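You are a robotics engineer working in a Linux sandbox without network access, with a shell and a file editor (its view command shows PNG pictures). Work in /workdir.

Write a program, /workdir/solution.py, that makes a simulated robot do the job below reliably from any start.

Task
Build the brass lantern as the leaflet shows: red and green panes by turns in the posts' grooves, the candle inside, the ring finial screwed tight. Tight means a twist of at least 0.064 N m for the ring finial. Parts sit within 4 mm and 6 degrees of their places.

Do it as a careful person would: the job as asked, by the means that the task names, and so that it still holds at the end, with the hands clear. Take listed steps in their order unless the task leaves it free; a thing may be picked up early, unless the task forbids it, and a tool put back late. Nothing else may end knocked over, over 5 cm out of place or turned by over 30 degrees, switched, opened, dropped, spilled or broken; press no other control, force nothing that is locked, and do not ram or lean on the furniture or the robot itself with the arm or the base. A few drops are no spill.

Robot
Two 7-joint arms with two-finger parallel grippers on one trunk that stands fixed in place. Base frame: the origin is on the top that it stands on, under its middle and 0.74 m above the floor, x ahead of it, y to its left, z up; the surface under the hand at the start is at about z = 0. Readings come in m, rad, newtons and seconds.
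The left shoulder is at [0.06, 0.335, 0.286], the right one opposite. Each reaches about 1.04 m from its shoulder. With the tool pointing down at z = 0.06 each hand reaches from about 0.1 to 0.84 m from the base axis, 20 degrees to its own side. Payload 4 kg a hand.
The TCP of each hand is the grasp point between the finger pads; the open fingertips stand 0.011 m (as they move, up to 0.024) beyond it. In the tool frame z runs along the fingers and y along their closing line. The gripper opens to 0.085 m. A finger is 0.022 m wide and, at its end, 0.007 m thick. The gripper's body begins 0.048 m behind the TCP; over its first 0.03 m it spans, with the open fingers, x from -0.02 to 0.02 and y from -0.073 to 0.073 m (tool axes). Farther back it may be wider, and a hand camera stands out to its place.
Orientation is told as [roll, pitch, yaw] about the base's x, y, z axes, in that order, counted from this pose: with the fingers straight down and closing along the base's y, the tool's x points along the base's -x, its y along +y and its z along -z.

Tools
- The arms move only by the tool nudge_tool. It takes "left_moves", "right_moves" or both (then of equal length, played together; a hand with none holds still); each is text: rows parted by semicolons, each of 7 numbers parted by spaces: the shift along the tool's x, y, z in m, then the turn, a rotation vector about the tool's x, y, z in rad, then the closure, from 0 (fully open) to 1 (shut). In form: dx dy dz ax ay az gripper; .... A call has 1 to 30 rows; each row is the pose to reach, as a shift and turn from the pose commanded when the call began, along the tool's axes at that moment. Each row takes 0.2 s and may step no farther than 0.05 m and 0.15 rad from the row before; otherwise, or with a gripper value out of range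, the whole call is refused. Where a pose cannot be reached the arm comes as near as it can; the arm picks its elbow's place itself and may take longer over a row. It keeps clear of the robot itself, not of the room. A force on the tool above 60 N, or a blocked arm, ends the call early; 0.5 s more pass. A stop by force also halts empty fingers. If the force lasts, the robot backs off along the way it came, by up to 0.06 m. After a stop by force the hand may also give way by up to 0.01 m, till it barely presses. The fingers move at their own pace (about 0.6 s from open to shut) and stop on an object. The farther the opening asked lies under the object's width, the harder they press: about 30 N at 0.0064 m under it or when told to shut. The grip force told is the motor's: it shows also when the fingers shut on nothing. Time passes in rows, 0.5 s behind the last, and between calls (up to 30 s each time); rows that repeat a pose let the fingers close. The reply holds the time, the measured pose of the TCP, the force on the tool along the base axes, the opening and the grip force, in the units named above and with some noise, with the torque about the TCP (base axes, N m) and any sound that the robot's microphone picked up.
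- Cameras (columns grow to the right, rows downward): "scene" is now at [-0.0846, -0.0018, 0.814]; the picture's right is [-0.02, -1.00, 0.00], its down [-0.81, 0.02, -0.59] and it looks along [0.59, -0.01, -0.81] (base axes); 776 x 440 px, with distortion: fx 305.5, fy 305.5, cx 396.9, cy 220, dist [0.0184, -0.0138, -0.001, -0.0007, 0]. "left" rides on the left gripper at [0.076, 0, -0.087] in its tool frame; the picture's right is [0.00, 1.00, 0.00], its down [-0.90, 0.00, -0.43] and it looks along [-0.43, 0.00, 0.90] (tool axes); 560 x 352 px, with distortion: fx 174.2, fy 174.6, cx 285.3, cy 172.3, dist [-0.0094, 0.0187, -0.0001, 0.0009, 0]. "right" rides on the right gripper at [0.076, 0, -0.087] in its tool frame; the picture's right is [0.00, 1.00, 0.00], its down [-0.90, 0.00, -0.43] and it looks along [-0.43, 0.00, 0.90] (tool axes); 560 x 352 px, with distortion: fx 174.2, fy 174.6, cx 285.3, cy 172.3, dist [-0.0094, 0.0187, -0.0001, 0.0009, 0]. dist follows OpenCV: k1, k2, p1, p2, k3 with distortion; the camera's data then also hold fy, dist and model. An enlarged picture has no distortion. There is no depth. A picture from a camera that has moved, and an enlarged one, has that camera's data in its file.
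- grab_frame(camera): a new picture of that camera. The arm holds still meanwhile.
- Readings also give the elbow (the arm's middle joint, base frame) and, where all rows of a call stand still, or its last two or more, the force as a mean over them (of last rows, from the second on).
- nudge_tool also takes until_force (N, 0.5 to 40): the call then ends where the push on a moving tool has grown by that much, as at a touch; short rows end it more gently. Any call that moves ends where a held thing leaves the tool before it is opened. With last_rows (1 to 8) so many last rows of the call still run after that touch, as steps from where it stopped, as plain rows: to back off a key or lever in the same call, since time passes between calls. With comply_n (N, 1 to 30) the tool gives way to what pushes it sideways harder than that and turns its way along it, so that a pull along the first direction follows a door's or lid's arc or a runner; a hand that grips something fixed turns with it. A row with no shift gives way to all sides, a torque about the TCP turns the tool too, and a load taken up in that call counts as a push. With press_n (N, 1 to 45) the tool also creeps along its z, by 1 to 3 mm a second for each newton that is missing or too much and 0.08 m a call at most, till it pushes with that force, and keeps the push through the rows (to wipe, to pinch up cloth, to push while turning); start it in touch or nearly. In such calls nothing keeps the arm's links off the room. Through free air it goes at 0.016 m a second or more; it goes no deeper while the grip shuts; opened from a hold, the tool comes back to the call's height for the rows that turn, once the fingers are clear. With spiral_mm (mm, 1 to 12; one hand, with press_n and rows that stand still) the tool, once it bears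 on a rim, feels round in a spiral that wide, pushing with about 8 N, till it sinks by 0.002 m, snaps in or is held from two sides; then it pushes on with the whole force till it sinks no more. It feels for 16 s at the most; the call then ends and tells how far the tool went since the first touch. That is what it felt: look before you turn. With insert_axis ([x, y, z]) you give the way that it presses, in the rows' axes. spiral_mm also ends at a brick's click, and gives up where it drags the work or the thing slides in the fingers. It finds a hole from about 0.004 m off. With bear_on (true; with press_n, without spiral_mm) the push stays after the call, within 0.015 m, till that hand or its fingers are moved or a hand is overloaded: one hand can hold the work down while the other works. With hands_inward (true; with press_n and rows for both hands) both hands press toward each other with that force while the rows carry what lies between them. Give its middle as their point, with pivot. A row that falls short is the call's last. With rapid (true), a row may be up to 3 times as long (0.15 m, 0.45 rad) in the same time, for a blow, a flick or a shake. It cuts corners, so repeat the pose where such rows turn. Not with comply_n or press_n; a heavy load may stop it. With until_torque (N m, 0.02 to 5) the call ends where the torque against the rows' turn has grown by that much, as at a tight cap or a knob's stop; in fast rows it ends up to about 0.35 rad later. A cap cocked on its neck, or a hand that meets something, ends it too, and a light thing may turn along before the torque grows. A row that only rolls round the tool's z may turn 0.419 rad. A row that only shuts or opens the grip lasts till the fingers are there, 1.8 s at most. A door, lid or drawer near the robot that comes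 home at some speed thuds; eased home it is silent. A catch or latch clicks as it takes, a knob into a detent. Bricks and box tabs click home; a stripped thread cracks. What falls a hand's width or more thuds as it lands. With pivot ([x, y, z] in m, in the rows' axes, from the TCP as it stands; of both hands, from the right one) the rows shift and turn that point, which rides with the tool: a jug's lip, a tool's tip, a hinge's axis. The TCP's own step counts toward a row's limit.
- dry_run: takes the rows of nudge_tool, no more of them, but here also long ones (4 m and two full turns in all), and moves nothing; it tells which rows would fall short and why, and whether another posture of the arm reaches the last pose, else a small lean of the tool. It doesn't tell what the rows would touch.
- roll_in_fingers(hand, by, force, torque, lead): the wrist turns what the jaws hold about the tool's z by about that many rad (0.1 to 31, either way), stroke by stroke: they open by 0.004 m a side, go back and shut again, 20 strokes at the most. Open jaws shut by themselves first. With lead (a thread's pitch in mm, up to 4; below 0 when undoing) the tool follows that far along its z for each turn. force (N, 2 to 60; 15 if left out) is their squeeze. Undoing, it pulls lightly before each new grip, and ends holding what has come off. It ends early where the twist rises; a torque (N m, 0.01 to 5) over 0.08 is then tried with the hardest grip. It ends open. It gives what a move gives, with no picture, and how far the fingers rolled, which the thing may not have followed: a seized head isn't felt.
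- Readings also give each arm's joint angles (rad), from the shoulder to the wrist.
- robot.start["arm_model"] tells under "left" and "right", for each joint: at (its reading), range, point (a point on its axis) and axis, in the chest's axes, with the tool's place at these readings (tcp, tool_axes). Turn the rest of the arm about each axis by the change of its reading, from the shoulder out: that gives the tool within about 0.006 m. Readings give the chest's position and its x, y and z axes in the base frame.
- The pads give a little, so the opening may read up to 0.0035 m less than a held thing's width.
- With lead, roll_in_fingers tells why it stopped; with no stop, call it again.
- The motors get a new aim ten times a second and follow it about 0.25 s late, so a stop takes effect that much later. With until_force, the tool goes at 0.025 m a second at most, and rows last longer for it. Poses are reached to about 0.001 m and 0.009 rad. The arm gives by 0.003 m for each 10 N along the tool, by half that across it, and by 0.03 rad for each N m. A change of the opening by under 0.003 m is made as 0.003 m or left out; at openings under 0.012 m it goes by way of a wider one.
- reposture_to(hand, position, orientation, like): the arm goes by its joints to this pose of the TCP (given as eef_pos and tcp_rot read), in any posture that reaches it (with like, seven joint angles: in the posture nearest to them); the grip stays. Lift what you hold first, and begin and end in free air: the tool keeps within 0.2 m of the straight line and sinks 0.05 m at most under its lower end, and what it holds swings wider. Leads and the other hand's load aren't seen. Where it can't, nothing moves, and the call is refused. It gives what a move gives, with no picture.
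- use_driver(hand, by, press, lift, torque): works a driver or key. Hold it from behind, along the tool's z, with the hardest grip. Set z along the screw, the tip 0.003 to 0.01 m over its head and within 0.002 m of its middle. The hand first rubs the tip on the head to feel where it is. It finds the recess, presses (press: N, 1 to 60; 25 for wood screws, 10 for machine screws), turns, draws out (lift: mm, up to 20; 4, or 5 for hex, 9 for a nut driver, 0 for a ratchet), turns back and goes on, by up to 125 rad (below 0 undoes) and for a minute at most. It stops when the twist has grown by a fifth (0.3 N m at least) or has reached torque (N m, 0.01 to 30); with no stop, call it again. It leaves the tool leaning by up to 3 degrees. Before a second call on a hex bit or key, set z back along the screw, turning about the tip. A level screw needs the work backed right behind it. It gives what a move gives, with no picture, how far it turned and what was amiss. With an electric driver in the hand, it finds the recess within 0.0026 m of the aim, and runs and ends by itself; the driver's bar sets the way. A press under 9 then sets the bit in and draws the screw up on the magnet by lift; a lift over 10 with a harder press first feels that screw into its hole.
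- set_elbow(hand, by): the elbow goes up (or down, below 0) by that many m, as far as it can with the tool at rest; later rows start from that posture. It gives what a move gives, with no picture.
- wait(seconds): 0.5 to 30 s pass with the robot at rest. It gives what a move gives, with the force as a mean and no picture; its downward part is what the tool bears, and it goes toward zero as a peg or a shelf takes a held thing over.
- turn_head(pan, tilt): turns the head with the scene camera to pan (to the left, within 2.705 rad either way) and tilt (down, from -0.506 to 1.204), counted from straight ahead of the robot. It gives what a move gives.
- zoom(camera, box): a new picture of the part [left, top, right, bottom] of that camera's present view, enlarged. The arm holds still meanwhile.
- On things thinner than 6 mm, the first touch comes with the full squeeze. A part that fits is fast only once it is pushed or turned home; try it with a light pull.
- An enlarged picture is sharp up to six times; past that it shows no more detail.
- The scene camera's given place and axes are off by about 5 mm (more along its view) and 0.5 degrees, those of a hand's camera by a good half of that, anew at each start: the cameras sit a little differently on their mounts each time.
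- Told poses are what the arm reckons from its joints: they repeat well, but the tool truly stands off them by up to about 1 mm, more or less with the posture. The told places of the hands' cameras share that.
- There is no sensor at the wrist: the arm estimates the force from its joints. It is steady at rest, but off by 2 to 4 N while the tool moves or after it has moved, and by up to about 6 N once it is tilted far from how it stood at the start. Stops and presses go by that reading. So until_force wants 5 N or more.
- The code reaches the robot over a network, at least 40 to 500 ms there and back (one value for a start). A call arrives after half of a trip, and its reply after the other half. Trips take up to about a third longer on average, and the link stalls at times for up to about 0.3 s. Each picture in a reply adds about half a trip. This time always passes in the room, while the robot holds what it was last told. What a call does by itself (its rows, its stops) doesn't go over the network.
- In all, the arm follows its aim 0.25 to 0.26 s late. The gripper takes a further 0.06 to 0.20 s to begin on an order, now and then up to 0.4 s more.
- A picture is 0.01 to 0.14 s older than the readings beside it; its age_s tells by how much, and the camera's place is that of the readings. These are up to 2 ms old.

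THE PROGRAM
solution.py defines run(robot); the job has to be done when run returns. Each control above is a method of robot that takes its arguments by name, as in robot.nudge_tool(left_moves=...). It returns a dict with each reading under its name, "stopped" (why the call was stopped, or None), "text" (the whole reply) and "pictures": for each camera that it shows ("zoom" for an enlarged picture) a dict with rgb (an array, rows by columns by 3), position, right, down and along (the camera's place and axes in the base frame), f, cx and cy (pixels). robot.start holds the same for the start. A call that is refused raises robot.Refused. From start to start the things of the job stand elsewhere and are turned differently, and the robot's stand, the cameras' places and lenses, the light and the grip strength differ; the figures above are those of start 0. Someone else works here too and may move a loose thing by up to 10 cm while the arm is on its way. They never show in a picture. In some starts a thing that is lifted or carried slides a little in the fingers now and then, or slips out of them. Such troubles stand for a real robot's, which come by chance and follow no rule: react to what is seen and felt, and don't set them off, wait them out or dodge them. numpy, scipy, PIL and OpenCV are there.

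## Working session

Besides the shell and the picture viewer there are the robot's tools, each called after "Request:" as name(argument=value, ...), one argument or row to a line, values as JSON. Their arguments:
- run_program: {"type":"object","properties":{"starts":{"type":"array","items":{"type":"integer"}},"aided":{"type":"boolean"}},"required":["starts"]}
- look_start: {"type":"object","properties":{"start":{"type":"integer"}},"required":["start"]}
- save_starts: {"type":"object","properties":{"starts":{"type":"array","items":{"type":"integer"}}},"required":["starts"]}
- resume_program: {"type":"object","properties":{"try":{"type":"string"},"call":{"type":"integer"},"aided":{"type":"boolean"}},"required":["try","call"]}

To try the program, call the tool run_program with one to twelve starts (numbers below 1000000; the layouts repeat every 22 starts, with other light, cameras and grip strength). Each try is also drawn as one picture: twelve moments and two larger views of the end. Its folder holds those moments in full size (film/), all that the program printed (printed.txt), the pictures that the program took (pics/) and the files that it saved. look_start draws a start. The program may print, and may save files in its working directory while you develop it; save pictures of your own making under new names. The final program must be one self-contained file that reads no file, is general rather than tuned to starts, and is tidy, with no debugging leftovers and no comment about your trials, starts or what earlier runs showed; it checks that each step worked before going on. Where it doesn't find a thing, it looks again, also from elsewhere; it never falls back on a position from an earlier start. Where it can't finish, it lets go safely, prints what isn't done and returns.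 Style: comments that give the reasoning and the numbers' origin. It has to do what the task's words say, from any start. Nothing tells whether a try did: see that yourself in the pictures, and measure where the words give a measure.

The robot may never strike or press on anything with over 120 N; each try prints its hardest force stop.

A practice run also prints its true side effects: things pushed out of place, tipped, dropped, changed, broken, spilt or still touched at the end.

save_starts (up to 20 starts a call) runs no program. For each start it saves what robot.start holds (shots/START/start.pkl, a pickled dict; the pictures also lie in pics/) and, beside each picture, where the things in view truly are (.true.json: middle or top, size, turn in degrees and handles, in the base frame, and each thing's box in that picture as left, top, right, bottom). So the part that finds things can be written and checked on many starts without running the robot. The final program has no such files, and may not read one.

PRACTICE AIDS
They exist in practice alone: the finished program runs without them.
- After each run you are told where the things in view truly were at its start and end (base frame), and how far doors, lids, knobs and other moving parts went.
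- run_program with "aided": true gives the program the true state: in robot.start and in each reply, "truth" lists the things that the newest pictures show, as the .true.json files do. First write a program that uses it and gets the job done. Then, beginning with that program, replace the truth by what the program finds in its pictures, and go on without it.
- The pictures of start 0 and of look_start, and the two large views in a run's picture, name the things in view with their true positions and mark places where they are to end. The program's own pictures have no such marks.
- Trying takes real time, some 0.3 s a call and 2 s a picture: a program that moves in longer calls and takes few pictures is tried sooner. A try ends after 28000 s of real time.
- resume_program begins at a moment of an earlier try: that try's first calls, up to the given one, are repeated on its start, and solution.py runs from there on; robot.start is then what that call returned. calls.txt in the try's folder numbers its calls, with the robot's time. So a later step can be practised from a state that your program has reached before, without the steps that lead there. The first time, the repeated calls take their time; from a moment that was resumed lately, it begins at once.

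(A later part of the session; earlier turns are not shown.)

```bash
cd /workdir; ls; ls dev dev/src; wc -l dev/src/*.py; cat /tmp/bash_jobs.1000/d3f256d2429b/stdout | tail -30 | cut -c1-200
```

```text
dev
pics
runs
shots
solution.py
start0
view
dev:
build.sh
cal0.py
cal7.pkl
core.py
e_job_old.py
final.py
final_solution.py
hand.py
lib.py
lib0.py
m_base.py
m_base2.py
m_parts.py
mk.py
mont.py
ms.py
sh.py
src
src_018
src_025
src_026
src_028
t_cal.py
t_coarse.py
t_fall.py
t_gl.py
t_multi.py
t_pane.py
t_pane2.py
t_pane3.py
t_pane4.py
t_pane5.py
t_pane6.py
t_plan.py
t_plan2.py
t_scr.py
t_set.py
vis0.py

dev/src:
a_head.py
b_shapes.py
c_vision.py
d_hand.py
e_job.py
t_a.py
t_data.py
t_drop.py
t_fin.py
t_gen.py
t_x.py
z_dev.py
   109 dev/src/a_head.py
   287 dev/src/b_shapes.py
   259 dev/src/c_vision.py
   219 dev/src/d_hand.py
  1099 dev/src/e_job.py
    26 dev/src/t_a.py
    58 dev/src/t_data.py
    57 dev/src/t_drop.py
     8 dev/src/t_fin.py
    27 dev/src/t_gen.py
    15 dev/src/t_x.py
    56 dev/src/z_dev.py
  2220 total
19.3 t73  | 0.83 d4 t2/0 | 0.81 d1 t27/24 | 0.73 d2 t1/0 | 0.67 d3 t0/0 | 0.67 d0 t2/0
19.4 t73  | 0.83 d3 t1/0 | 0.91 d2 t29/30 | 0.76 d2 t1/0 | 0.66 d2 t0/0
19.5 t110  | 0.80 d3 t1/0 | X 0.54 d8 t7/6 | 0.90 d2 t30/30 | 0.70 d2 t43/41 | 0.60 d5 t4/6
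22.3 t56  | 0.83 d2 t1/0 | 0.81 d1 t1/0 | 0.75 d2 t0/0 | 0.81 d2 t89/88 | 0.71 d2 t1/0 | 0.67 d2 t0/0
22.4 t111  | 0.82 d1 t1/0 | 0.75 d1 t0/0 | X 0.64 d9 t4/6 | 0.84 d2 t41/41 | 0.81 d2 t89/88 | 0.66 d3 t2/0
22.5 t100  | 0.83 d2 t91/90 | 0.80 d1 t1/0 | 0.75 d2 t0/0 | 0.81 d1 t88/88 | 0.73 d2 t1/0
29.3 t60  | 0.80 d1 t1/0 | 0.77 d2 t1/0 | 0.67 d2 t1/0 | 0.84 d2 t33/30 | 0.75 d3 t2/0
29.4 t72  | 0.77 d2 t1/0 | 0.77 d1 t78/103 | 0.66 d2 t1/0 | 0.83 d3 t33/30 | 0.75 d3 t2/0
29.5 t83  | 0.78 d2 t79/103 | 0.72 d2 t1/0 | 0.54 d1 t5/6 | 0.89 d1 t31/30 | 0.80 d2 t28/29
4.3 t68  | 0.86 d2 t91/90 | 0.79 d2 t1/0 | 0.69 d2 t1/0 | 0.79 d3 t3/0 | 0.70 d2 t2/0 | X 0.54 d14 t15/0
4.4 t71  | 0.85 d2 t89/90 | 0.79 d2 t1/0 | 0.72 d1 t0/0 | 0.79 d1 t23/23 | X 0.61 d12 t9/5
4.5 t95  | 0.85 d1 t89/90 | 0.82 d2 t1/0 | 0.87 d2 t40/40 | X 0.66 d11 t7/5
19.0 t44  | 0.76 d1 t1/0 | 0.72 d1 t1/0 | 0.68 d1 t0/0 | 0.62 d2 t1/0 | 0.63 d2 t4/4 | X 0.54 d17 t24/22
19.1 t44  | 0.74 d1 t0/0 | 0.73 d1 t1/0 | 0.63 d2 t1/0 | 0.63 d3 t94/94 | 0.63 d2 t4/4 | X 0.54 d18 t24/22
19.2 t47  | 0.76 d1 t1/0 | 0.63 d2 t94/94 | X 0.62 d11 t26/26 | 0.62 d1 t4/4 | X 0.54 d19 t24/22 | 0.54 d2 t3/3
22.0 t42  | 0.75 d1 t1/0 | 0.73 d2 t1/0 | 0.72 d1 t1/0 | 0.71 d1 t0/0 | 0.68 d1 t1/0 | 0.66 d1 t0/0
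22.1 t40  | 0.75 d1 t1/0 | 0.72 d2 t1/0 | 0.72 d1 t0/0 | 0.70 d2 t3/4 | 0.66 d1 t1/0 | X 0.62 d12 t22/22
22.2 t53  | 0.77 d1 t1/0 | 0.72 d1 t1/0 | 0.67 d1 t1/0 | 0.61 d4 t49/49 | X 0.54 d13 t2/4 | 0.54 d1 t4/4
29.0 t49  | 0.75 d1 t1/0 | 0.72 d1 t0/0 | 0.71 d1 t1/0 | 0.68 d1 t0/0 | 0.67 d1 t1/0 | 0.67 d1 t0/0
29.1 t52  | 0.75 d2 t1/0 | 0.72 d1 t1/0 | 0.71 d2 t0/0 | 0.70 d1 t0/0 | 0.66 d2 t1/0 | 0.67 d1 t0/0
29.2 t56  | 0.72 d2 t1/0 | 0.71 d1 t1/0 | 0.66 d2 t0/0 | 0.64 d2 t1/0 | 0.59 d1 t0/0 | 0.56 d5 t96/90
4.0 t41  | 0.74 d1 t1/0 | 0.72 d2 t0/0 | 0.70 d2 t0/0 | 0.66 d2 t4/4 | 0.64 d2 t0/0 | X 0.63 d8 t27/27
4.1 t38  | 0.71 d2 t1/0 | 0.70 d2 t0/0 | 0.66 d2 t4/4 | 0.64 d2 t0/0 | X 0.62 d7 t27/27 | 0.74 d1 t0/0
4.2 t40  | 0.72 d2 t0/0 | 0.71 d2 t0/0 | X 0.67 d11 t24/27 | 0.65 d2 t4/4 | 0.63 d2 t0/0 | 0.73 d1 t0/0
```

```bash
cd /workdir; cat dev/src/a_head.py; cat dev/src/b_shapes.py
```

```text
"""Builds the brass lantern: cup, candle, six posts, six panes, crown, roof, ring finial.

Every part is found by matching an edge model of it in the hand cameras' pictures, and is fetched
by the hand that reaches both it and its seat best. Before a part goes in, one picture shows both
the part in the fingers and its seat, so that slips in the grip and the arm's own errors drop out.
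It then goes in by feel, and another picture checks that it sits. After any trouble the hands let
go, the work is looked over, the part is looked for anew and the step is done again.

Lengths are in m, except in the parts' drawings, which are in mm. A pose is a 4 x 4 matrix.
"""
from collections import Counter
from contextlib import suppress
from functools import cache
from itertools import product

import cv2
import numpy as np
from numpy.linalg import inv, norm
from scipy.optimize import least_squares
from scipy.spatial import ConvexHull
from scipy.spatial.transform import Rotation

MM = 1e-3
PI = np.pi
SIXTH = PI / 3
UP = np.array([0.0, 0.0, 1.0])


class Trouble(Exception):
    """A step did not work; the message says how."""


class OutOfReach(Trouble):
    """The arm stopped short of its aim."""

    def __init__(self, hand):
        super().__init__(f"the {hand.name} hand cannot reach its aim")
        self.hand = hand


class Mishap(Trouble):
    """Something fell, stuck or was bumped, so what is already built may have suffered."""


class Slip(Mishap):
    """A part fell out of the fingers over that place."""

    def __init__(self, part, place):
        super().__init__(f"the {part.name} slipped out of the fingers")
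        self.part, self.place = part, place


# ---------------------------------------------------------------------------------- geometry

def pose(place=(0, 0, 0), rotation=(0, 0, 0)):
    T = np.eye(4)
    T[:3, :3] = cv2.Rodrigues(np.array(rotation, float))[0]
    T[:3, 3] = place
    return T


def turn(angle):
    return pose(rotation=(0, 0, angle))


def lift(height):
    return pose((0, 0, height))


def raised(T, other):
    """The pose lifted to the other's height, if it is lower than that."""
    return lift(max(other[2, 3] - T[2, 3], 0)) @ T


def apply(T, points):
    return np.asarray(points, float) @ T[:3, :3].T + T[:3, 3]


def unit(v):
    return v / np.maximum(norm(v, axis=-1, keepdims=True), 1e-12)


def wrap(angle, period=2 * PI):
    return (angle + period / 2) % period - period / 2


def rotation_of(T):
    return Rotation.from_matrix(T[:3, :3]).as_rotvec()


def yaw_of(T):
    return np.arctan2(T[1, 0], T[0, 0])


def tilt_of(T):
    return np.arccos(np.clip(T[2, 2], -1, 1))


def swing(a, b):
    """The shortest rotation vector that takes direction a to direction b."""
    axis = np.cross(a, b)
    return unit(axis) * np.arctan2(norm(axis), np.dot(a, b))


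def grid(reach, step, axes=((1, 0, 0), (0, 1, 0))):
    """Shifts on a grid along two axes, up to `reach` (one figure or one for each) either way."""
    a, b = (np.arange(-int(r / step), int(r / step) + 1) * step for r in np.broadcast_to(reach, 2))
    return np.array(list(product(a, b))) @ np.array(axes, float)


# ------------------------------------------------------------------------------------ shapes

def ring(radius, z, corners=16):
    a = np.arange(corners) * 2 * PI / corners
    return np.column_stack([radius * np.cos(a), radius * np.sin(a), np.full(corners, z)])


def hexagon(apothem, z):
    return ring(apothem / np.cos(PI / 6), z, 6)


def rectangle(half_x, half_y, z, x=0.0):
    return np.array([[x + half_x, half_y, z], [x - half_x, half_y, z],
                     [x - half_x, -half_y, z], [x + half_x, -half_y, z]], float)


def level(outline, z):
    return np.column_stack([outline, np.full(len(outline), z)])


class Shape:
    """Points along a thing's edges, and convex solids that tell which of them are hidden.

    It is drawn in mm. An edge point with a bulge lies on the axis of a round surface of that
    radius and stands for the surface's outline, wherever that is seen from.
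    """

    def __init__(self, name="", colour="brass", step=2.0, period=2 * PI):
        self.name, self.colour, self.step = name, colour, step
        self.period = period  # the least turn about z that leaves it alike; 0 for round things
        self.points, self.tangents = np.zeros((0, 3)), np.zeros((0, 3))
        self.bulges, self.solids, self.corners = np.zeros(0), [], np.zeros((0, 3))

    def add(self, points, tangents, bulge=0.0):
        self.points = np.vstack([self.points, points * MM])
        self.tangents = np.vstack([self.tangents, unit(np.broadcast_to(tangents, points.shape))])
        self.bulges = np.r_[self.bulges, np.full(len(points), bulge * MM)]

    def lines(self, starts, ends, bulge=0.0, step=None):
        for a, b in zip(np.array(starts, float), np.array(ends, float)):
            n = max(1, round(norm(b - a) / (step or self.step)))
            self.add(a + np.outer(np.arange(n) + 0.5, b - a) / n, b - a, bulge)

    def loops(self, *outlines, step=None):
        for outline in outlines:
            self.lines(outline, np.roll(outline, -1, 0), step=step)

    def circle(self, radius, z):
        points = ring(radius, z, round(2 * PI * radius / self.step))
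        self.add(points, np.cross(UP, points))

    def barrel(self, radius, bottom, top):
        for side in (-radius, radius):
            self.lines([(0, 0, bottom)], [(0, 0, top)], side)

    def solid(self, outlines, hole=None):
        def faces(rings):
            return np.unique(ConvexHull(np.vstack(rings) * MM).equations.round(7), axis=0)
        self.solids.append((faces(outlines), faces(hole) if hole else None))
        self.corners = np.vstack([self.corners, np.vstack(outlines) * MM])

    @property
    def middle(self):
        return (self.corners.min(0) + self.corners.max(0)) / 2

    @property
    def top(self):
        return UP * self.corners[:, 2].max()

    def outline(self, eye):
        """The edge points as they lie for an eye at that place."""
        if not self.bulges.any():
            return self.points
        side = np.cross(self.tangents, eye - self.points)
        distance = norm(side, axis=1, keepdims=True) + 1e-9
        side, bulges = side / distance, self.bulges[:, None]
        k = np.clip(bulges / distance, -0.99, 0.99)
        return self.points + bulges * (side * np.sqrt(1 - k * k) + np.cross(side, self.tangents) * k)

    def hides(self, points, eye):
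        """Which of the points have one of the solids between them and the eye."""
        length = norm(eye - points, axis=1)
        rays = (eye - points) / length[:, None]

        def span(faces, grow):
            slope = rays @ faces[:, :3].T
            slope[np.abs(slope) < 1e-9] = 1e-9
            t = (grow - points @ faces[:, :3].T - faces[:, 3]) / slope
            return (np.where(slope < 0, t, 0).max(1, initial=0),
                    np.minimum(np.where(slope > 0, t, np.inf).min(1), length))

        hidden = np.zeros(len(points), bool)
        for faces, hole in self.solids:
            # Solids shrink by 0.1 mm so as not to hide their own edges.
            enter, leave = span(faces, -1e-4)
            hit = leave > enter
            if hole is not None and hit.any():
                hole_enter, hole_leave = span(hole, 1e-4)
                hit &= (hole_enter > enter) | (hole_leave < leave)
            hidden |= hit
        return hidden

    def clearance(self, points):
        """About how near the nearest of the points comes to the solids; below 0 inside one."""
        return min((points @ faces[:, :3].T + faces[:, 3]).max(1).min() for faces, _ in self.solids)


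# The parts' sizes were measured in close pictures, to about 0.3 mm. Each stands on its origin.

def draw_base():
    s = Shape("base", period=SIXTH)
    s.loops(hexagon(71.15, 7.6), hexagon(67.05, 12))
    s.solid([hexagon(71.15, 2), hexagon(71.15, 7.6), hexagon(67.05, 12)])
    s.solid([hexagon(57.95, 12), hexagon(57.95, 25.8)], [hexagon(49.45, 0), hexagon(49.45, 40)])
    for k in range(6):
        corner, side = turn(k * SIXTH), turn((k + 0.5) * SIXTH)
        mouth, outside = ([apply(corner, rectangle(half, half, z, 62)) for z in heights]
                          for half, heights in ((5.6, (0, 26, 40)), (8.17, (12, 26))))
        s.loops(mouth[1])
        s.lines(outside[1][[1, 3, 3]], outside[1][[0, 2, 0]])
        s.solid(outside, mouth)
        for apothem in (57.95, 49.45):
            s.lines(apply(side, [(apothem, -20, 26)]), apply(side, [(apothem, 20, 26)]))
    s.circle(18.95, 20)
    s.circle(16.6, 20)
    s.solid([ring(18.95, 12), ring(18.95, 20)], [ring(16.9, 0), ring(16.9, 40)])
    return s


def draw_cup():
    s = Shape("cup", step=1.5, period=0)
    s.circle(15, 28.3)
    s.circle(12.1, 28.3)
    s.circle(15, 0.5)
    s.barrel(15, 1, 28)
    s.solid([ring(15, 0), ring(15, 28.3)])
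    return s


def draw_candle():
    s = Shape("candle", "wax", step=1.5, period=0)
    s.circle(10.5, 61.5)
    s.circle(10.5, 0)
    s.barrel(10.5, 0, 61.5)
    s.solid([ring(10.5, 0), ring(10.5, 61.5)])
    for side in (-0.8, 0.8):  # the wick has many points, as it alone tells the top from the foot
        s.lines([(0, 0, 62.5)], [(0, 0, 67)], side, step=0.25)
    return s


def draw_post():
    """The flat back faces +x, the two grooves lie 60 degrees to either side of -x."""
    s = Shape("post")
    half = np.array([(6.45, 2.05), (1.5, 6.8), (-1.65, 12.2), (-2.55, 11.5), (0.55, 6.25),
                     (-5.75, 2.75), (-8.7, 8.0), (-9.6, 7.4), (-6.75, 2.2)])
    section = np.vstack([half, half[::-1] * (1, -1)])
    s.loops(level(section, 117), step=0.8)
    s.loops(level(section, 13), rectangle(4.5, 4.5, 1), step=1.5)
    s.lines(rectangle(4.5, 4.5, 1), rectangle(4.5, 4.5, 13))
    upright = section[[0, 2, 7, 10, 15, 17]]
    s.lines(level(upright, 13), level(upright, 117), step=5)
    for piece in ([0, 1, 4, 5, 8, 9, 12, 13, 16, 17], [1, 2, 3, 4], [5, 6, 7, 8],
                  [9, 10, 11, 12], [13, 14, 15, 16]):
        s.solid([level(section[piece], 13), level(section[piece], 117)])
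    s.solid([rectangle(4.5, 4.5, 0), rectangle(4.5, 4.5, 13)])
    return s


def draw_rod():
    """A post as it looks from afar, whichever way it faces."""
    s = Shape("post", step=4, period=0)
    s.circle(9.5, 117)
    s.barrel(9.5, 13, 117)
    s.barrel(5, 0, 13)
    s.solid([ring(9.5, 13), ring(9.5, 117)])
    s.solid([ring(5, 0), ring(5, 13)])
    return s


def draw_pane(colour, close):
    """It is 50 wide along x, 3 thick and 100 tall, with its corners cut by 2.

    Close over it the camera sees it edge on. Then only the short edges at its corners tell
    where it is along its width, so they get many points.
    """
    s = Shape(colour + " pane", colour, period=PI)
    plates = [rectangle(half, 1.5, z) for half, z in ((23, 0), (25, 2), (25, 98), (23, 100))]
    s.loops(plates[0], plates[3], step=1.5)
    for below, above in zip(plates, plates[1:]):
        s.lines(below, above, step=4)
    if close:
        for plate in (plates[1], plates[3]):
            ends = plate * (1, 0.6, 1)
            s.lines(ends[[0, 1]], ends[[3, 2]], step=0.06)
    s.solid(plates)
    return s


def draw_crown():
    s = Shape("crown", step=3, period=SIXTH)
    s.loops(hexagon(65.5, 0), hexagon(64.7, 14), hexagon(40, 14), hexagon(40, 27.3),
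            hexagon(38, 27.3), hexagon(30, 14))
    s.solid([hexagon(65.5, 0), hexagon(64.7, 14)], [hexagon(30, -5), hexagon(30, 40)])
    s.solid([hexagon(40, 14), hexagon(40, 27.3)], [hexagon(38, -5), hexagon(38, 40)])
    return s


def draw_roof():
    s = Shape("roof", period=SIXTH)
    slopes = [hexagon(41, 26), hexagon(38, 36), hexagon(12, 57.5)]
    knob = [hexagon(11.1, 57.5), hexagon(11.1, 74)]
    s.loops(*slopes, knob[1])
    s.lines(slopes[1], slopes[2])
    s.lines(*knob)
    s.solid([hexagon(41, 14)] + slopes)
    s.solid(knob)
    s.solid([hexagon(36, 0), hexagon(36, 14)])
    s.solid([ring(3, 74), ring(3, 86)])
    return s


def draw_finial(with_ring):
    """The ring helps to spot it; the body alone is round and simpler to measure."""
    s = Shape("finial", step=1, period=PI * with_ring)
    s.circle(8.9, 0)
    s.barrel(8.9, 0, 11)
    s.circle(13.9, 14)
    s.circle(13.9, 26)
    s.barrel(13.9, 14, 26)
    s.solid([ring(8.9, 0), ring(8.9, 11)])
    s.solid([ring(8.9, 11), ring(13.9, 14), ring(13.9, 26), ring(6, 32)])
    if with_ring:
        hoop = ring(1, 0, 48)[:, [2, 0, 1]]
        for side in (-1.85, 1.85):
            s.add(10.8 * hoop + (0, 0, 41), np.cross((1, 0, 0), hoop), side)
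        s.solid([ring(12.6, x)[:, [2, 0, 1]] + (0, 0, 41) for x in (-0.1, 0.1)],
                [ring(9, x)[:, [2, 0, 1]] + (0, 0, 41) for x in (-1, 1)])
    return s


def draw_holder():
    """What a post leaves behind on the tray, from the post's origin."""
    s = Shape("holder")
    s.solid([rectangle(8.5, 8.5, z) for z in (0, 13)])
    return s


def draw_top(name, colour, outline, period):
    """Only the top of a thing, for things whose sides are too faint to find them by."""
    s = Shape(name, colour, period=period)
    s.loops(outline)
    s.solid([outline, outline - UP])
    return s


def finger_reach(opening):
    """How far the fingertips stand beyond the TCP: 11 mm when open, 24 mm when shut."""
    return 0.024 - 0.013 * (opening / 0.085) ** 2


@cache
def draw_fingers(opening_mm):
    """In the tool's frame: the pads and the links behind them."""
    s = Shape()
    tip, inner = finger_reach(opening_mm * MM) / MM, opening_mm / 2
    for side in (-1, 1):
        s.solid([rectangle(11, 3.5, z) + (0, side * (inner + 3.5), 0) for z in (tip - 38, tip)])
        s.solid([rectangle(14, half, z) + (0, side * (inner + 4 + half), 0)
                 for half, z in ((4, tip - 30), (14, -48))])
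    return s


def draw_wrist():
    """In the tool's frame: the gripper's body, the camera and the arm up to the wrist joint."""
    s = Shape()
    s.solid([rectangle(20, 73, z) for z in (-78, -48)])
    s.solid([ring(48, z) for z in (-350, -78)])
    s.solid([rectangle(33, 28, z, 73) for z in (-125, -70)])
    return s


BASE, CUP, CANDLE, POST = draw_base(), draw_cup(), draw_candle(), draw_post()
CROWN, ROOF, FINIAL = draw_crown(), draw_roof(), draw_finial(False)
ROD, HOLDER, WRIST = draw_rod(), draw_holder(), draw_wrist()
PANES = {colour: draw_pane(colour, True) for colour in ("red", "green")}
```

```bash
cd /workdir; cat dev/src/c_vision.py; cat dev/src/d_hand.py
```

```text
# ------------------------------------------------------------------------------------ seeing

class View:
    """An enlarged picture (these have no distortion) with its camera's pose."""

    BINS = 8  # directions of edges that the search tells apart

    def __init__(self, picture, fix=np.eye(4)):
        self.rgb, self.f = picture["rgb"], picture["f"]
        self.centre = np.array([picture["cx"], picture["cy"]])
        self.size = np.array(self.rgb.shape[1::-1])
        axes = np.array([picture["right"], picture["down"], picture["along"]]).T
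        self.told = pose(picture["position"], Rotation.from_matrix(axes).as_rotvec())
        self.T = self.told @ fix
        self.blockers = []  # (shape, pose) of what may stand before the thing looked for
        self.fresh = np.ones(self.rgb.shape[:2], np.uint8)  # 0 on edges that are accounted for
        self.cache = {}

    def pixels(self, points):
        """Where points in the camera's frame show."""
        return self.centre + self.f * points[..., :2] / np.maximum(points[..., 2:], 1e-3)

    def project(self, points):
        return self.pixels(apply(inv(self.T), points))

    def shows(self, pixels):
        return ((pixels > 3) & (pixels < self.size - 4)).all(-1)

    def sample(self, image, pixels):
        u, v = np.moveaxis(np.clip(pixels + 0.5, 0, self.size - 1).astype(int), -1, 0)
        return image[v, u] * self.shows(pixels)

    def gradients(self, blur):
        """Of each colour, relative to the brightness there, so that shade does not matter.

        Differences of hue count double: they part brass from wood, and shadows have none.
        """
        if blur not in self.cache:
            image = self.rgb.astype(np.float32)
            light = cv2.GaussianBlur(image.mean(2), (0, 0), 3 * blur)[..., None] + 40
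            image = cv2.GaussianBlur(image, (0, 0), blur)
            image = 2 * image - image.mean(2, keepdims=True)
            self.cache[blur] = [cv2.Sobel(image, -1, k, 1 - k, scale=blur / 8) / light for k in (1, 0)]
        return self.cache[blur]

    @staticmethod
    def contrast(gx, gy, normals):
        """The square of the gradient across an edge, less what runs along it."""
        nx, ny = normals[..., :1], normals[..., 1:]
        across, along = ((gx * nx + gy * ny) ** 2).sum(-1), ((gy * nx - gx * ny) ** 2).sum(-1)
        return np.maximum(across - 2 * along, 0)

    @staticmethod
    def belief(contrast):
        """0 to 1; wood grain stays well under a gradient of 0.08, true edges lie over it."""
        return contrast / (contrast + 0.08 ** 2)

    def edge_maps(self, spread):
        """For each direction, how well an edge shows within `spread` pixels."""
        if ("edges", spread) not in self.cache:
            gx, gy = self.gradients(1 if spread < 5 else 2)
            disc = cv2.getStructuringElement(cv2.MORPH_ELLIPSE, (spread | 1, spread | 1))
            maps = []
            for angle in np.arange(self.BINS) * PI / self.BINS:
                normal = np.array([np.cos(angle), np.sin(angle)], np.float32)
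                edges = cv2.dilate(self.belief(self.contrast(gx, gy, normal)), disc)
                maps.append(cv2.GaussianBlur(edges, (0, 0), 0.3 * spread))
            self.cache["edges", spread] = np.array(maps)
        return self.cache["edges", spread]

    def paint(self, colour):
        """0 to 1 for each pixel: has it that colour? The picture's median, wood, sets the balance."""
        if colour not in self.cache:
            r, g, b = np.log(cv2.GaussianBlur(self.rgb.astype(np.float32), (0, 0), 0.8) + 6).transpose(2, 0, 1)
            wood = max(np.median((r + g) / 2 - b), 0.2)
            yellow, red, light = (r + g) / 2 - b - wood, r - g - np.median(r - g), g - np.median(g)
            shades = {"brass": yellow / 0.4 - 0.5, "red": red / 0.3 - 0.5, "green": -red / 0.25 - 0.6,
                      "wax": np.minimum(-yellow / wood / 0.3 - 1.3, light / 0.3 + 1)}
            self.cache.update({name: np.clip(shade, 0, 1) for name, shade in shades.items()})
        return self.cache[colour]

    def count_glare(self, colour):
        """A pane that lies flat may mirror a lamp; what is white then counts as nearly its colour."""
        if colour in PANES:
            self.paint(colour)[(self.paint("wax") == 1) & (self.rgb.min(2) > 200)] = 0.7

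    def ignore(self, shape, T):
        """Wipes a known thing's colour out, so that it is not taken for another. Brass may pass for red."""
        outline = cv2.convexHull(self.project(apply(T, shape.corners)).round().astype(np.int32))
        for colour in ("brass", "red", "wax") if shape.colour == "brass" else (shape.colour,):
            cv2.fillConvexPoly(self.paint(colour), outline, 0)

    def explain(self, shape, T):
        """Uses up a known thing's edges, to 2.5 mm either side. Only panes let others show through."""
        _, points, _ = self.edges(shape, inv(self.T) @ T)
        for (u, v), depth in zip(self.pixels(points), points[:, 2]):
            cv2.circle(self.fresh, (round(u), round(v)), round(0.0025 * self.f / depth), 0, -1)
        if shape.colour not in PANES:
            self.blockers.append((shape, T))

    def tint(self, colour):
        """For each pixel, how much of the colour there is within 3 pixels of it."""
        return cv2.dilate(self.paint(colour), np.ones((7, 7)))

    def edges(self, shape, T):
        """The edge points in sight of a shape posed at T in the camera's frame.

        Gives their numbers, their places in that frame and their normals in the picture.
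        """
        eye = inv(T)[:3, 3]
        own = shape.outline(eye)
        points = apply(T, own)
        pixels = self.pixels(points)
        run = self.pixels(points + 1e-4 * shape.tangents @ T[:3, :3].T) - pixels
        # An edge seen nearly end on (under a quarter of its length) has no direction to speak of.
        seen = (points[:, 2] > 0.02) & self.shows(pixels) & (norm(run, axis=1) * points[:, 2] > 0.25e-4 * self.f)
        seen[seen] = ~shape.hides(own[seen], eye)
        for other, place in self.blockers:
            to_other = inv(place) @ self.T
            seen[seen] = ~other.hides(apply(to_other, points[seen]), to_other[:3, 3])
        return np.flatnonzero(seen), points[seen], unit(run[seen])[:, ::-1] * (-1, 1)


def match(view, shape, T, shifts, grain, coloured):
    """How well the shape fits the picture at T moved by each of the shifts, to within `grain`."""
    to_camera = inv(view.T)
    middle = shifts.mean(0)
    seen_at = to_camera @ pose(middle) @ T
    _, points, normals = view.edges(shape, seen_at)
    if len(points) < 12:
        return np.full(len(shifts), np.nan)
    every = len(points) // 150 + 1
    points, normals = points[::every], normals[::every]
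    scale = view.f / np.median(points[:, 2])
    pixels = view.pixels(points + ((shifts - middle) @ to_camera[:3, :3].T)[:, None])
    u, v = np.moveaxis(np.clip(pixels + 0.5, 0, view.size - 1).astype(int), -1, 0)
    bins = np.round(np.arctan2(normals[:, 1], normals[:, 0]) / PI * view.BINS).astype(int) % view.BINS
    score = (view.edge_maps(max(2, round(grain * scale)))[bins, v, u] * view.fresh[v, u]).mean(1)
    if coloured:
        # The colour should lie just inside the outline and not just outside it.
        beside = np.vstack([normals, -normals]) * 1.2 * grain * scale
        far = 2 * np.vstack([points, points])
        far[:, :2] += beside * far[:, 2:] / view.f
        inside = shape.hides(apply(inv(seen_at), far), inv(seen_at)[:3, 3])
        paint = view.sample(view.paint(shape.colour), np.hstack([pixels, pixels]) + beside)
        # A thing seen edge on has next to no inside; then its colour on the outline counts instead.
        on_outline = view.sample(view.paint(shape.colour), pixels).mean(1)
        within = (paint[:, inside].sum(1) + 10 * on_outline) / (inside.sum() + 10)
        score = (score + within - paint[:, ~inside].sum(1) / max((~inside).sum(), 1)) / 2
    return score


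def agreement(views, shape, T, grain):
    """How well the shape's edges and colour fit all the pictures at T."""
    return np.nan_to_num([match(view, shape, T, np.zeros((1, 3)), grain, True) for view in views]).mean()


def search(views, shape, poses, shifts, grain, count=4, coloured=False):
    """The best few distinct poses, as (score, pose), among all the poses with all the shifts."""
    found, tints = [], [(view, view.tint(shape.colour)) for view in views if coloured]
    for T in poses:
        live = shifts
        for (view, tint), (count_of_marks, least) in product(tints, ((3, 0.2), (15, 0.5))):
            marks = apply(T, shape.points[::len(shape.points) // count_of_marks])
            live = live[view.sample(tint, view.project(marks + live[:, None])).mean(1) > least]
        # Which edges are in sight is worked out anew for each square of 6 cm.
        squares = np.round(live / 0.06) @ (1, 100, 10000)
        for square in np.unique(squares):
            near = live[squares == square]
            scores = np.nan_to_num([match(view, shape, T, near, grain, coloured) for view in views]).mean(0)
            found += [(scores[k], pose(near[k]) @ T) for k in np.argsort(-scores)[:6]]
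    best = []
    for score, T in sorted(found, key=lambda f: -f[0]):
        if all(mismatch(shape, T, other) > 2 * grain for _, other in best):
            best.append((score, T))
            if len(best) == count:
                break
    return best


def alike(shape, T, like):
    """Of the poses that leave the shape where T has it, the one turned most like `like`."""
    between = inv(T) @ like
    angle = np.arctan2(between[1, 0] - between[0, 1], between[0, 0] + between[1, 1])
    return T @ turn(angle - wrap(angle, shape.period) if shape.period else angle)


def mismatch(shape, A, B):
    """How far the farthest corner of the shape moves between two poses."""
    return norm(apply(alike(shape, A, B), shape.corners) - apply(B, shape.corners), axis=1).max()


def fit(views, shape, model, sigma, widths, x=None):
    """Draws the shape's edges onto the pictures' edges; gives the unknowns and a score of 0 to 1.

    model(x, view) is the shape's pose in that camera's frame, sigma how far each unknown may be
    from 0. Each edge point is pulled by all edges across it, weighted by a bell whose width (mm)
    shrinks step by step, so that no single wrong edge decides.
    """
    sigma = np.array(sigma, float)
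    x = np.zeros(len(sigma)) if x is None else x
    score = 0.0
    for width in widths:
        slopes, offsets, beliefs = [], [], []
        for view in views:
            numbers, points, normals = view.edges(shape, model(x, view))
            if len(numbers) < 6:
                continue
            pixels = view.pixels(points)
            bell = max(width * MM * view.f / np.median(points[:, 2]), 0.9)
            moved = [model(x + 1e-3 * step, view) for step in np.diag(sigma)]
            slopes.append(np.column_stack([
                ((view.pixels(apply(T, shape.outline(inv(T)[:3, 3])[numbers])) - pixels) * normals).sum(1)
                for T in moved]) * 1e3 / bell)
            across = np.linspace(-3, 3, 25)
            u, v = np.moveaxis(pixels[:, None] + bell * across[:, None] * normals[:, None], -1, 0).astype("f")
            gx, gy = (cv2.remap(g, u, v, cv2.INTER_LINEAR)
                      for g in view.gradients(max(1, 2 ** round(np.log2(bell / 4)))))
            g = np.sqrt(view.contrast(gx, gy, normals[:, None]))
            before, here, after = g[:, :-2], g[:, 1:-1], g[:, 2:]
            apex = 0.5 * (before - after) / np.minimum(before - 2 * here + after, -1e-9)
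            offsets.append(across[1:-1] + np.clip(apex, -0.5, 0.5) * (across[1] - across[0]))
            beliefs.append(((here > before) & (here >= after)) * view.belief(here ** 2))
        if not slopes:
            return x, 0.0
        slopes, offsets, beliefs = np.vstack(slopes), np.vstack(offsets), np.vstack(beliefs)
        step = np.zeros(len(x))
        for _ in range(8):
            pull = beliefs * np.exp(-0.5 * (offsets - (slopes @ step)[:, None]) ** 2)
            support = pull.sum(1)
            pull /= (support + 0.15)[:, None]  # 0.15 stands for "this edge does not show"
            pull *= min(1, 40 / len(pull))  # neighbours err alike, so all count as 40 at most
            step = np.linalg.solve(slopes.T @ (slopes * pull.sum(1)[:, None]) + np.eye(len(x)),
                                   slopes.T @ (pull * offsets).sum(1) - x / sigma)
        x = x + step * sigma
        score = np.minimum(support, 1).mean()
    return x, score


def refine(views, shape, T, sigma, widths=(1, 0.7, 0.5, 0.4, 0.3), frame=None, start=None):
    """Fits a pose near T; sigma holds three shifts and three turns, along and about the frame's axes."""
    frame = pose(T[:3, 3]) if frame is None else frame
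    inner = inv(frame) @ T
    cameras = {view: inv(view.T) @ frame for view in views}
    x = None
    if start is not None:
        moved = inv(frame) @ start @ inv(inner)
        x = np.r_[moved[:3, 3], rotation_of(moved)]
    x, score = fit(views, shape, lambda x, view: cameras[view] @ pose(x[:3], x[3:]) @ inner, sigma, widths, x)
    return score, frame @ pose(x[:3], x[3:]) @ inner


def locate(views, shape, T, poses, shifts, sigma, frame=None):
    """Searches close pictures round T to 1.5 mm, fits the best few finds and gives the best one."""
    fits = [refine(views, shape, T, sigma, frame=frame, start=alike(shape, find, T))
            for _, find in search(views, shape, poses, shifts, 0.0015)]
    return max(fits, key=lambda f: f[0])


# ------------------------------------------------------------------------------------- hands

DOWN = np.diag([-1.0, 1.0, -1.0, 1.0])  # the tool's axes at roll, pitch and yaw 0
OPEN = 0.085
PITCH = 0.001  # of the finial's thread


def tool(place, yaw, lean=(0, 0, 0)):
    """The tool pointing down, turned by `yaw`, then leant over by a level rotation vector."""
    return pose(place, lean) @ turn(yaw) @ DOWN


def split(T):
    lean = swing(UP, -T[:3, 2])
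    return T[:3, 3], yaw_of(pose(rotation=-lean) @ T @ DOWN), lean


class Load:
    """What a hand holds: the part, its pose in the tool's frame, and where it can be put back."""

    def __init__(self, part, held, width, source):
        self.part, self.held, self.width, self.source = part, held, width, source
        self.makeshift = False  # whether it was taken as it had fallen, not by one of its usual grasps


class Hand:
    """One arm with its gripper and its camera."""

    def __init__(self, robot, name):
        self.robot, self.name = robot, name
        self.side = 1 if name == "left" else -1
        self.shoulder = np.array([0.06, 0.335 * self.side, 0.286])
        self.fix = np.eye(4)     # from the camera's told pose to its true one
        self.mount = np.eye(4)   # the camera's told pose on the tool
        self.offset = np.eye(4)  # from the tool's readings to the frame in which the camera's place is told
        self.pairs = []          # (the tool's reading, the camera's told pose) at each picture
        self.opening = OPEN
        self.load = None
        self.skyline = 0.13      # the top of the tallest thing on its ways: at first the posts
        self.read(robot.start)
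        self.lens = View(robot.grab_frame(camera=name)["pictures"][name])
        self.relate(self.lens)

    def read(self, reply):
        rotation = Rotation.from_euler("xyz", reply[self.name + "_tcp_rot"]).as_rotvec()
        self.reading = pose(reply[self.name + "_eef_pos"], rotation) @ DOWN
        self.T = self.offset @ self.reading
        self.width = reply[self.name + "_grip_width"]
        self.joints = reply[self.name + "_joint angles"]
        return reply

    def relate(self, view):
        """Notes where the tool stands at a picture.

        The camera's told place differs from the tool's reading by its mount, which turns with the
        tool, and by a level offset of about 1.5 mm, which does not. Least squares over all pictures
        tell the two apart; a weak pull to zero keeps the offset there until the tool has turned.
        """
        self.pairs.append((self.reading, view.told))
        factors = [np.hstack([told[:3, :3], np.eye(3, 2)]) for _, told in self.pairs] + [0.1 * np.eye(2, 5, 3)]
        gaps = [(told - reading)[:3, 3] for reading, told in self.pairs] + [np.zeros(2)]
        x = np.linalg.lstsq(np.vstack(factors), np.concatenate(gaps), rcond=None)[0]
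        rotation = rotation_of(np.mean([inv(reading) @ told for reading, told in self.pairs], 0))
        self.mount, self.offset = pose(rotation=rotation) @ pose(x[:3]), pose((*x[3:], 0))
        view.tool = self.T = view.told @ inv(self.mount)

    def easiest_yaw(self, T):
        """The last joint is in the middle of its range where the camera faces nearly away from the shoulder."""
        return np.arctan2(*(T[:3, 3] - self.shoulder)[1::-1]) + 2.87 * self.side

    def winding(self, T):
        """How far the last joint is turned at that pose (it can go 3.05 rad either way), and the yaw unwrapped."""
        yaw, middle = split(T)[1], self.easiest_yaw(T)
        return wrap(yaw - middle), middle + wrap(yaw - middle)

    def rows(self, steps):
        rows = [(*D[:3, 3], *rotation_of(D), 1 - self.opening / OPEN) for D in steps]
        return {self.name + "_moves": ";".join(" ".join(f"{value:.5f}" for value in row) for row in rows)}

    def send(self, steps, **options):
        reply = self.read(self.robot.nudge_tool(**self.rows(steps), **options))
        if self.load and self.width < self.load.width / 2:
            load, self.load = self.load, None
            raise Slip(load.part, apply(self.T @ load.held, load.part.shape.middle))
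        if any("out of reach" in key for key in reply):
            raise OutOfReach(self)
        return reply

    def path(self, poses, pace, rest=0, turning=0.14):
        """Rows along straight lines through the poses, turning the way that the wrist can go."""
        rows, last = [], self.T
        for T in poses:
            a, b = (np.r_[split(P)[0], self.winding(P)[1], split(P)[2]] for P in (last, T))
            d = b - a
            n = int(max(norm(d[:3]) / pace, (abs(d[3]) + norm(d[4:])) / turning) + 0.999)
            rows += [tool(x[:3], x[3], x[4:]) for x in np.linspace(a, b, n + 1)[1:]] + [T] * rest
            last = T
        return rows

    def go(self, *poses, pace=0.045):
        rows, start = self.path(poses, pace) or [self.T], self.T
        for k in range(0, len(rows), 30):
            stopped = self.send([inv(start) @ T for T in rows[k:k + 30]])["stopped"]
            if stopped:
                raise Mishap(f"the {self.name} hand was stopped: {stopped}")
            start = rows[k:k + 30][-1]

    def stretch(self, T):
        """From the shoulder to the wrist, which lies 0.31 m behind the TCP; the arm spans 0.735 m."""
        return apply(T, (0, 0, -0.31)) - self.shoulder

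    def bend(self, T):
        """The angle between the tool and the forearm, with the elbow up; the wrist bends to 2.04 rad.

        The upper arm is 0.421 m long, the forearm 0.314 m.
        """
        arm = self.stretch(T)
        droop = np.arccos(np.clip((arm @ arm + 0.314 ** 2 - 0.421 ** 2) / (2 * 0.314 * norm(arm)), -1, 1))
        forearm = apply(pose(rotation=droop * unit(np.cross(UP, arm))), arm)
        return norm(swing(forearm, T[:3, 2]))

    def strain(self, T):
        """How awkward a pose is; it grows steeply near the end of the wrist's or the arm's range."""
        winding, length = abs(self.winding(T)[0]), norm(self.stretch(T))
        beyond = 5 * (winding - 2.55), 10 * (self.bend(T) - 1.8), 40 * (length - 0.71), 40 * (0.32 - length)
        return 0.05 * winding + abs(length - 0.53) + np.maximum(beyond, 0).sum()

    def drawn_in(self, T):
        """The pose moved level toward the shoulder as far as need be to leave 2.5 cm of reach."""
        arm = self.stretch(T)
        excess = norm(arm[:2]) - np.sqrt(max(0.71 ** 2 - arm[2] ** 2, 0.1))
        return pose(-max(excess, 0) * unit(arm * (1, 1, 0))) @ T

    def climb(self, T, height):
        """The way up from a pose: clear of its place, then upright, then inward if the arm is too short."""
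        place, yaw, lean = split(T)
        way = []
        if norm(lean) > 0.15:
            rise = np.clip(height - place[2], 0, 0.1) * UP
            way = [tool(place + 0.4 * rise, yaw, 0.8 * lean)]  # rising alone would bend the wrist further
            T = tool(place + rise, yaw)
            way.append(T)
        top = raised(T, lift(height))
        arm = self.stretch(T)
        room = np.sqrt(max(0.725 ** 2 - norm(arm[:2]) ** 2, 0)) - arm[2]
        return way + [lift(np.clip(room, 0, top[2, 3] - T[2, 3])) @ T, self.drawn_in(top)]

    def arch(self, start, end):
        """Up, across with the fingertips or their load 3 cm above everything, and down."""
        hang = apply(self.load.held, self.load.part.shape.corners)[:, 2].max() if self.load else 0
        height = max(self.skyline + max(hang, 0.04) + 0.03, end[2, 3])
        return self.climb(start, height) + self.climb(end, height)[::-1] + [end]

    def travel(self, T, opening=None):
        self.opening = self.opening if opening is None else opening
        self.go(*self.arch(self.T, T))

    def withdraw(self):
        """Draws the open fingers back from what they were at, by 4 cm or as far as the arm can."""
        if self.T[2, 3] < self.skyline + 0.08:
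            with suppress(OutOfReach):
                self.go(self.T @ lift(-0.04))

    def unwind(self):
        """Rises and goes by its joints to an easy posture, in which the camera looks back over the table."""
        with suppress(OutOfReach):
            self.go(*self.climb(self.T, 0.36))
        if self.T[2, 3] > self.skyline + 0.1:  # such a move may sink by 5 cm
            self.read(self.robot.reposture_to(hand=self.name, position=[0.5, 0.38 * self.side, 0.36],
                                              orientation=[0, 0, PI], like=[0, 0.4, 0, 1.3, 0, 1.4, 0]))

    def reaches(self, *poses):
        """Whether the arm could travel to the poses one after the other."""
        way = [T for a, b in zip((self.T,) + poses, poses) for T in self.arch(a, b)]
        reply = self.robot.dry_run(**self.rows([inv(self.T) @ T for T in self.path(way, 1, turning=1.2)]))
        return "every row is in reach" in reply["text"]

    def feel(self, *poses, force=7, pace=0.003):
        """Moves slowly through the poses; tells whether it touched something on the way.

        The force reading is off by up to 4 N in motion, hence the 7 N. The arm lags, so it rests
        for a row at each pose.
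        """
        length = sum(norm((b - a)[:3, 3]) for a, b in zip((self.T,) + poses, poses))
        rows = self.path(poses, max(pace, length / (30 - 3 * len(poses))), rest=1)
        return bool(self.send([inv(self.T) @ T for T in rows], until_force=force)["stopped"])

    def feel_round(self):
        """Presses lightly on a rim and circles until the load sinks in."""
        self.send([np.eye(4)] * 3, press_n=8, spiral_mm=3, insert_axis=(-self.T[2, :3]).tolist())

    def roll(self, turns):
        """Screws what is between the fingers, and ends open and unwound; tells whether the twist rose."""
        self.load = None
        reply = self.read(self.robot.roll_in_fingers(hand=self.name, by=2 * PI * turns, force=15, torque=0.1,
                                                     lead=np.sign(turns) * PITCH / MM))
        self.opening = max(self.width, 0.042)
        self.send([turn(angle) for angle in np.linspace(0, self.joints[6], 10)])
        return bool(reply["stopped"])

    def grip(self, opening):
        self.opening, self.load = opening, None
        self.send([np.eye(4)])

    def look(self, points, margin=0.01):
        """An enlarged picture that takes in the points; its .tool is where the tool then stands."""
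        lens = self.lens
        seen = apply(inv(self.T @ self.mount @ self.fix), np.atleast_2d(points))
        pixels, border = lens.pixels(seen), lens.f * margin / max(seen[:, 2].min(), 0.05)
        low, high = pixels.min(0) - border, pixels.max(0) + border
        half = lens.size * np.clip(((high - low) / lens.size).max(), 1 / 6, 0.98) / 2
        middle = np.clip((low + high) / 2, half, lens.size - half)
        box = [round(value) for value in (*(middle - half), *(middle + half))]
        view = View(self.robot.zoom(camera=self.name, box=box)["pictures"]["zoom"], self.fix)
        self.relate(view)
        view.blockers = [(draw_fingers(round(self.width / MM)), view.tool)]
        return view
```

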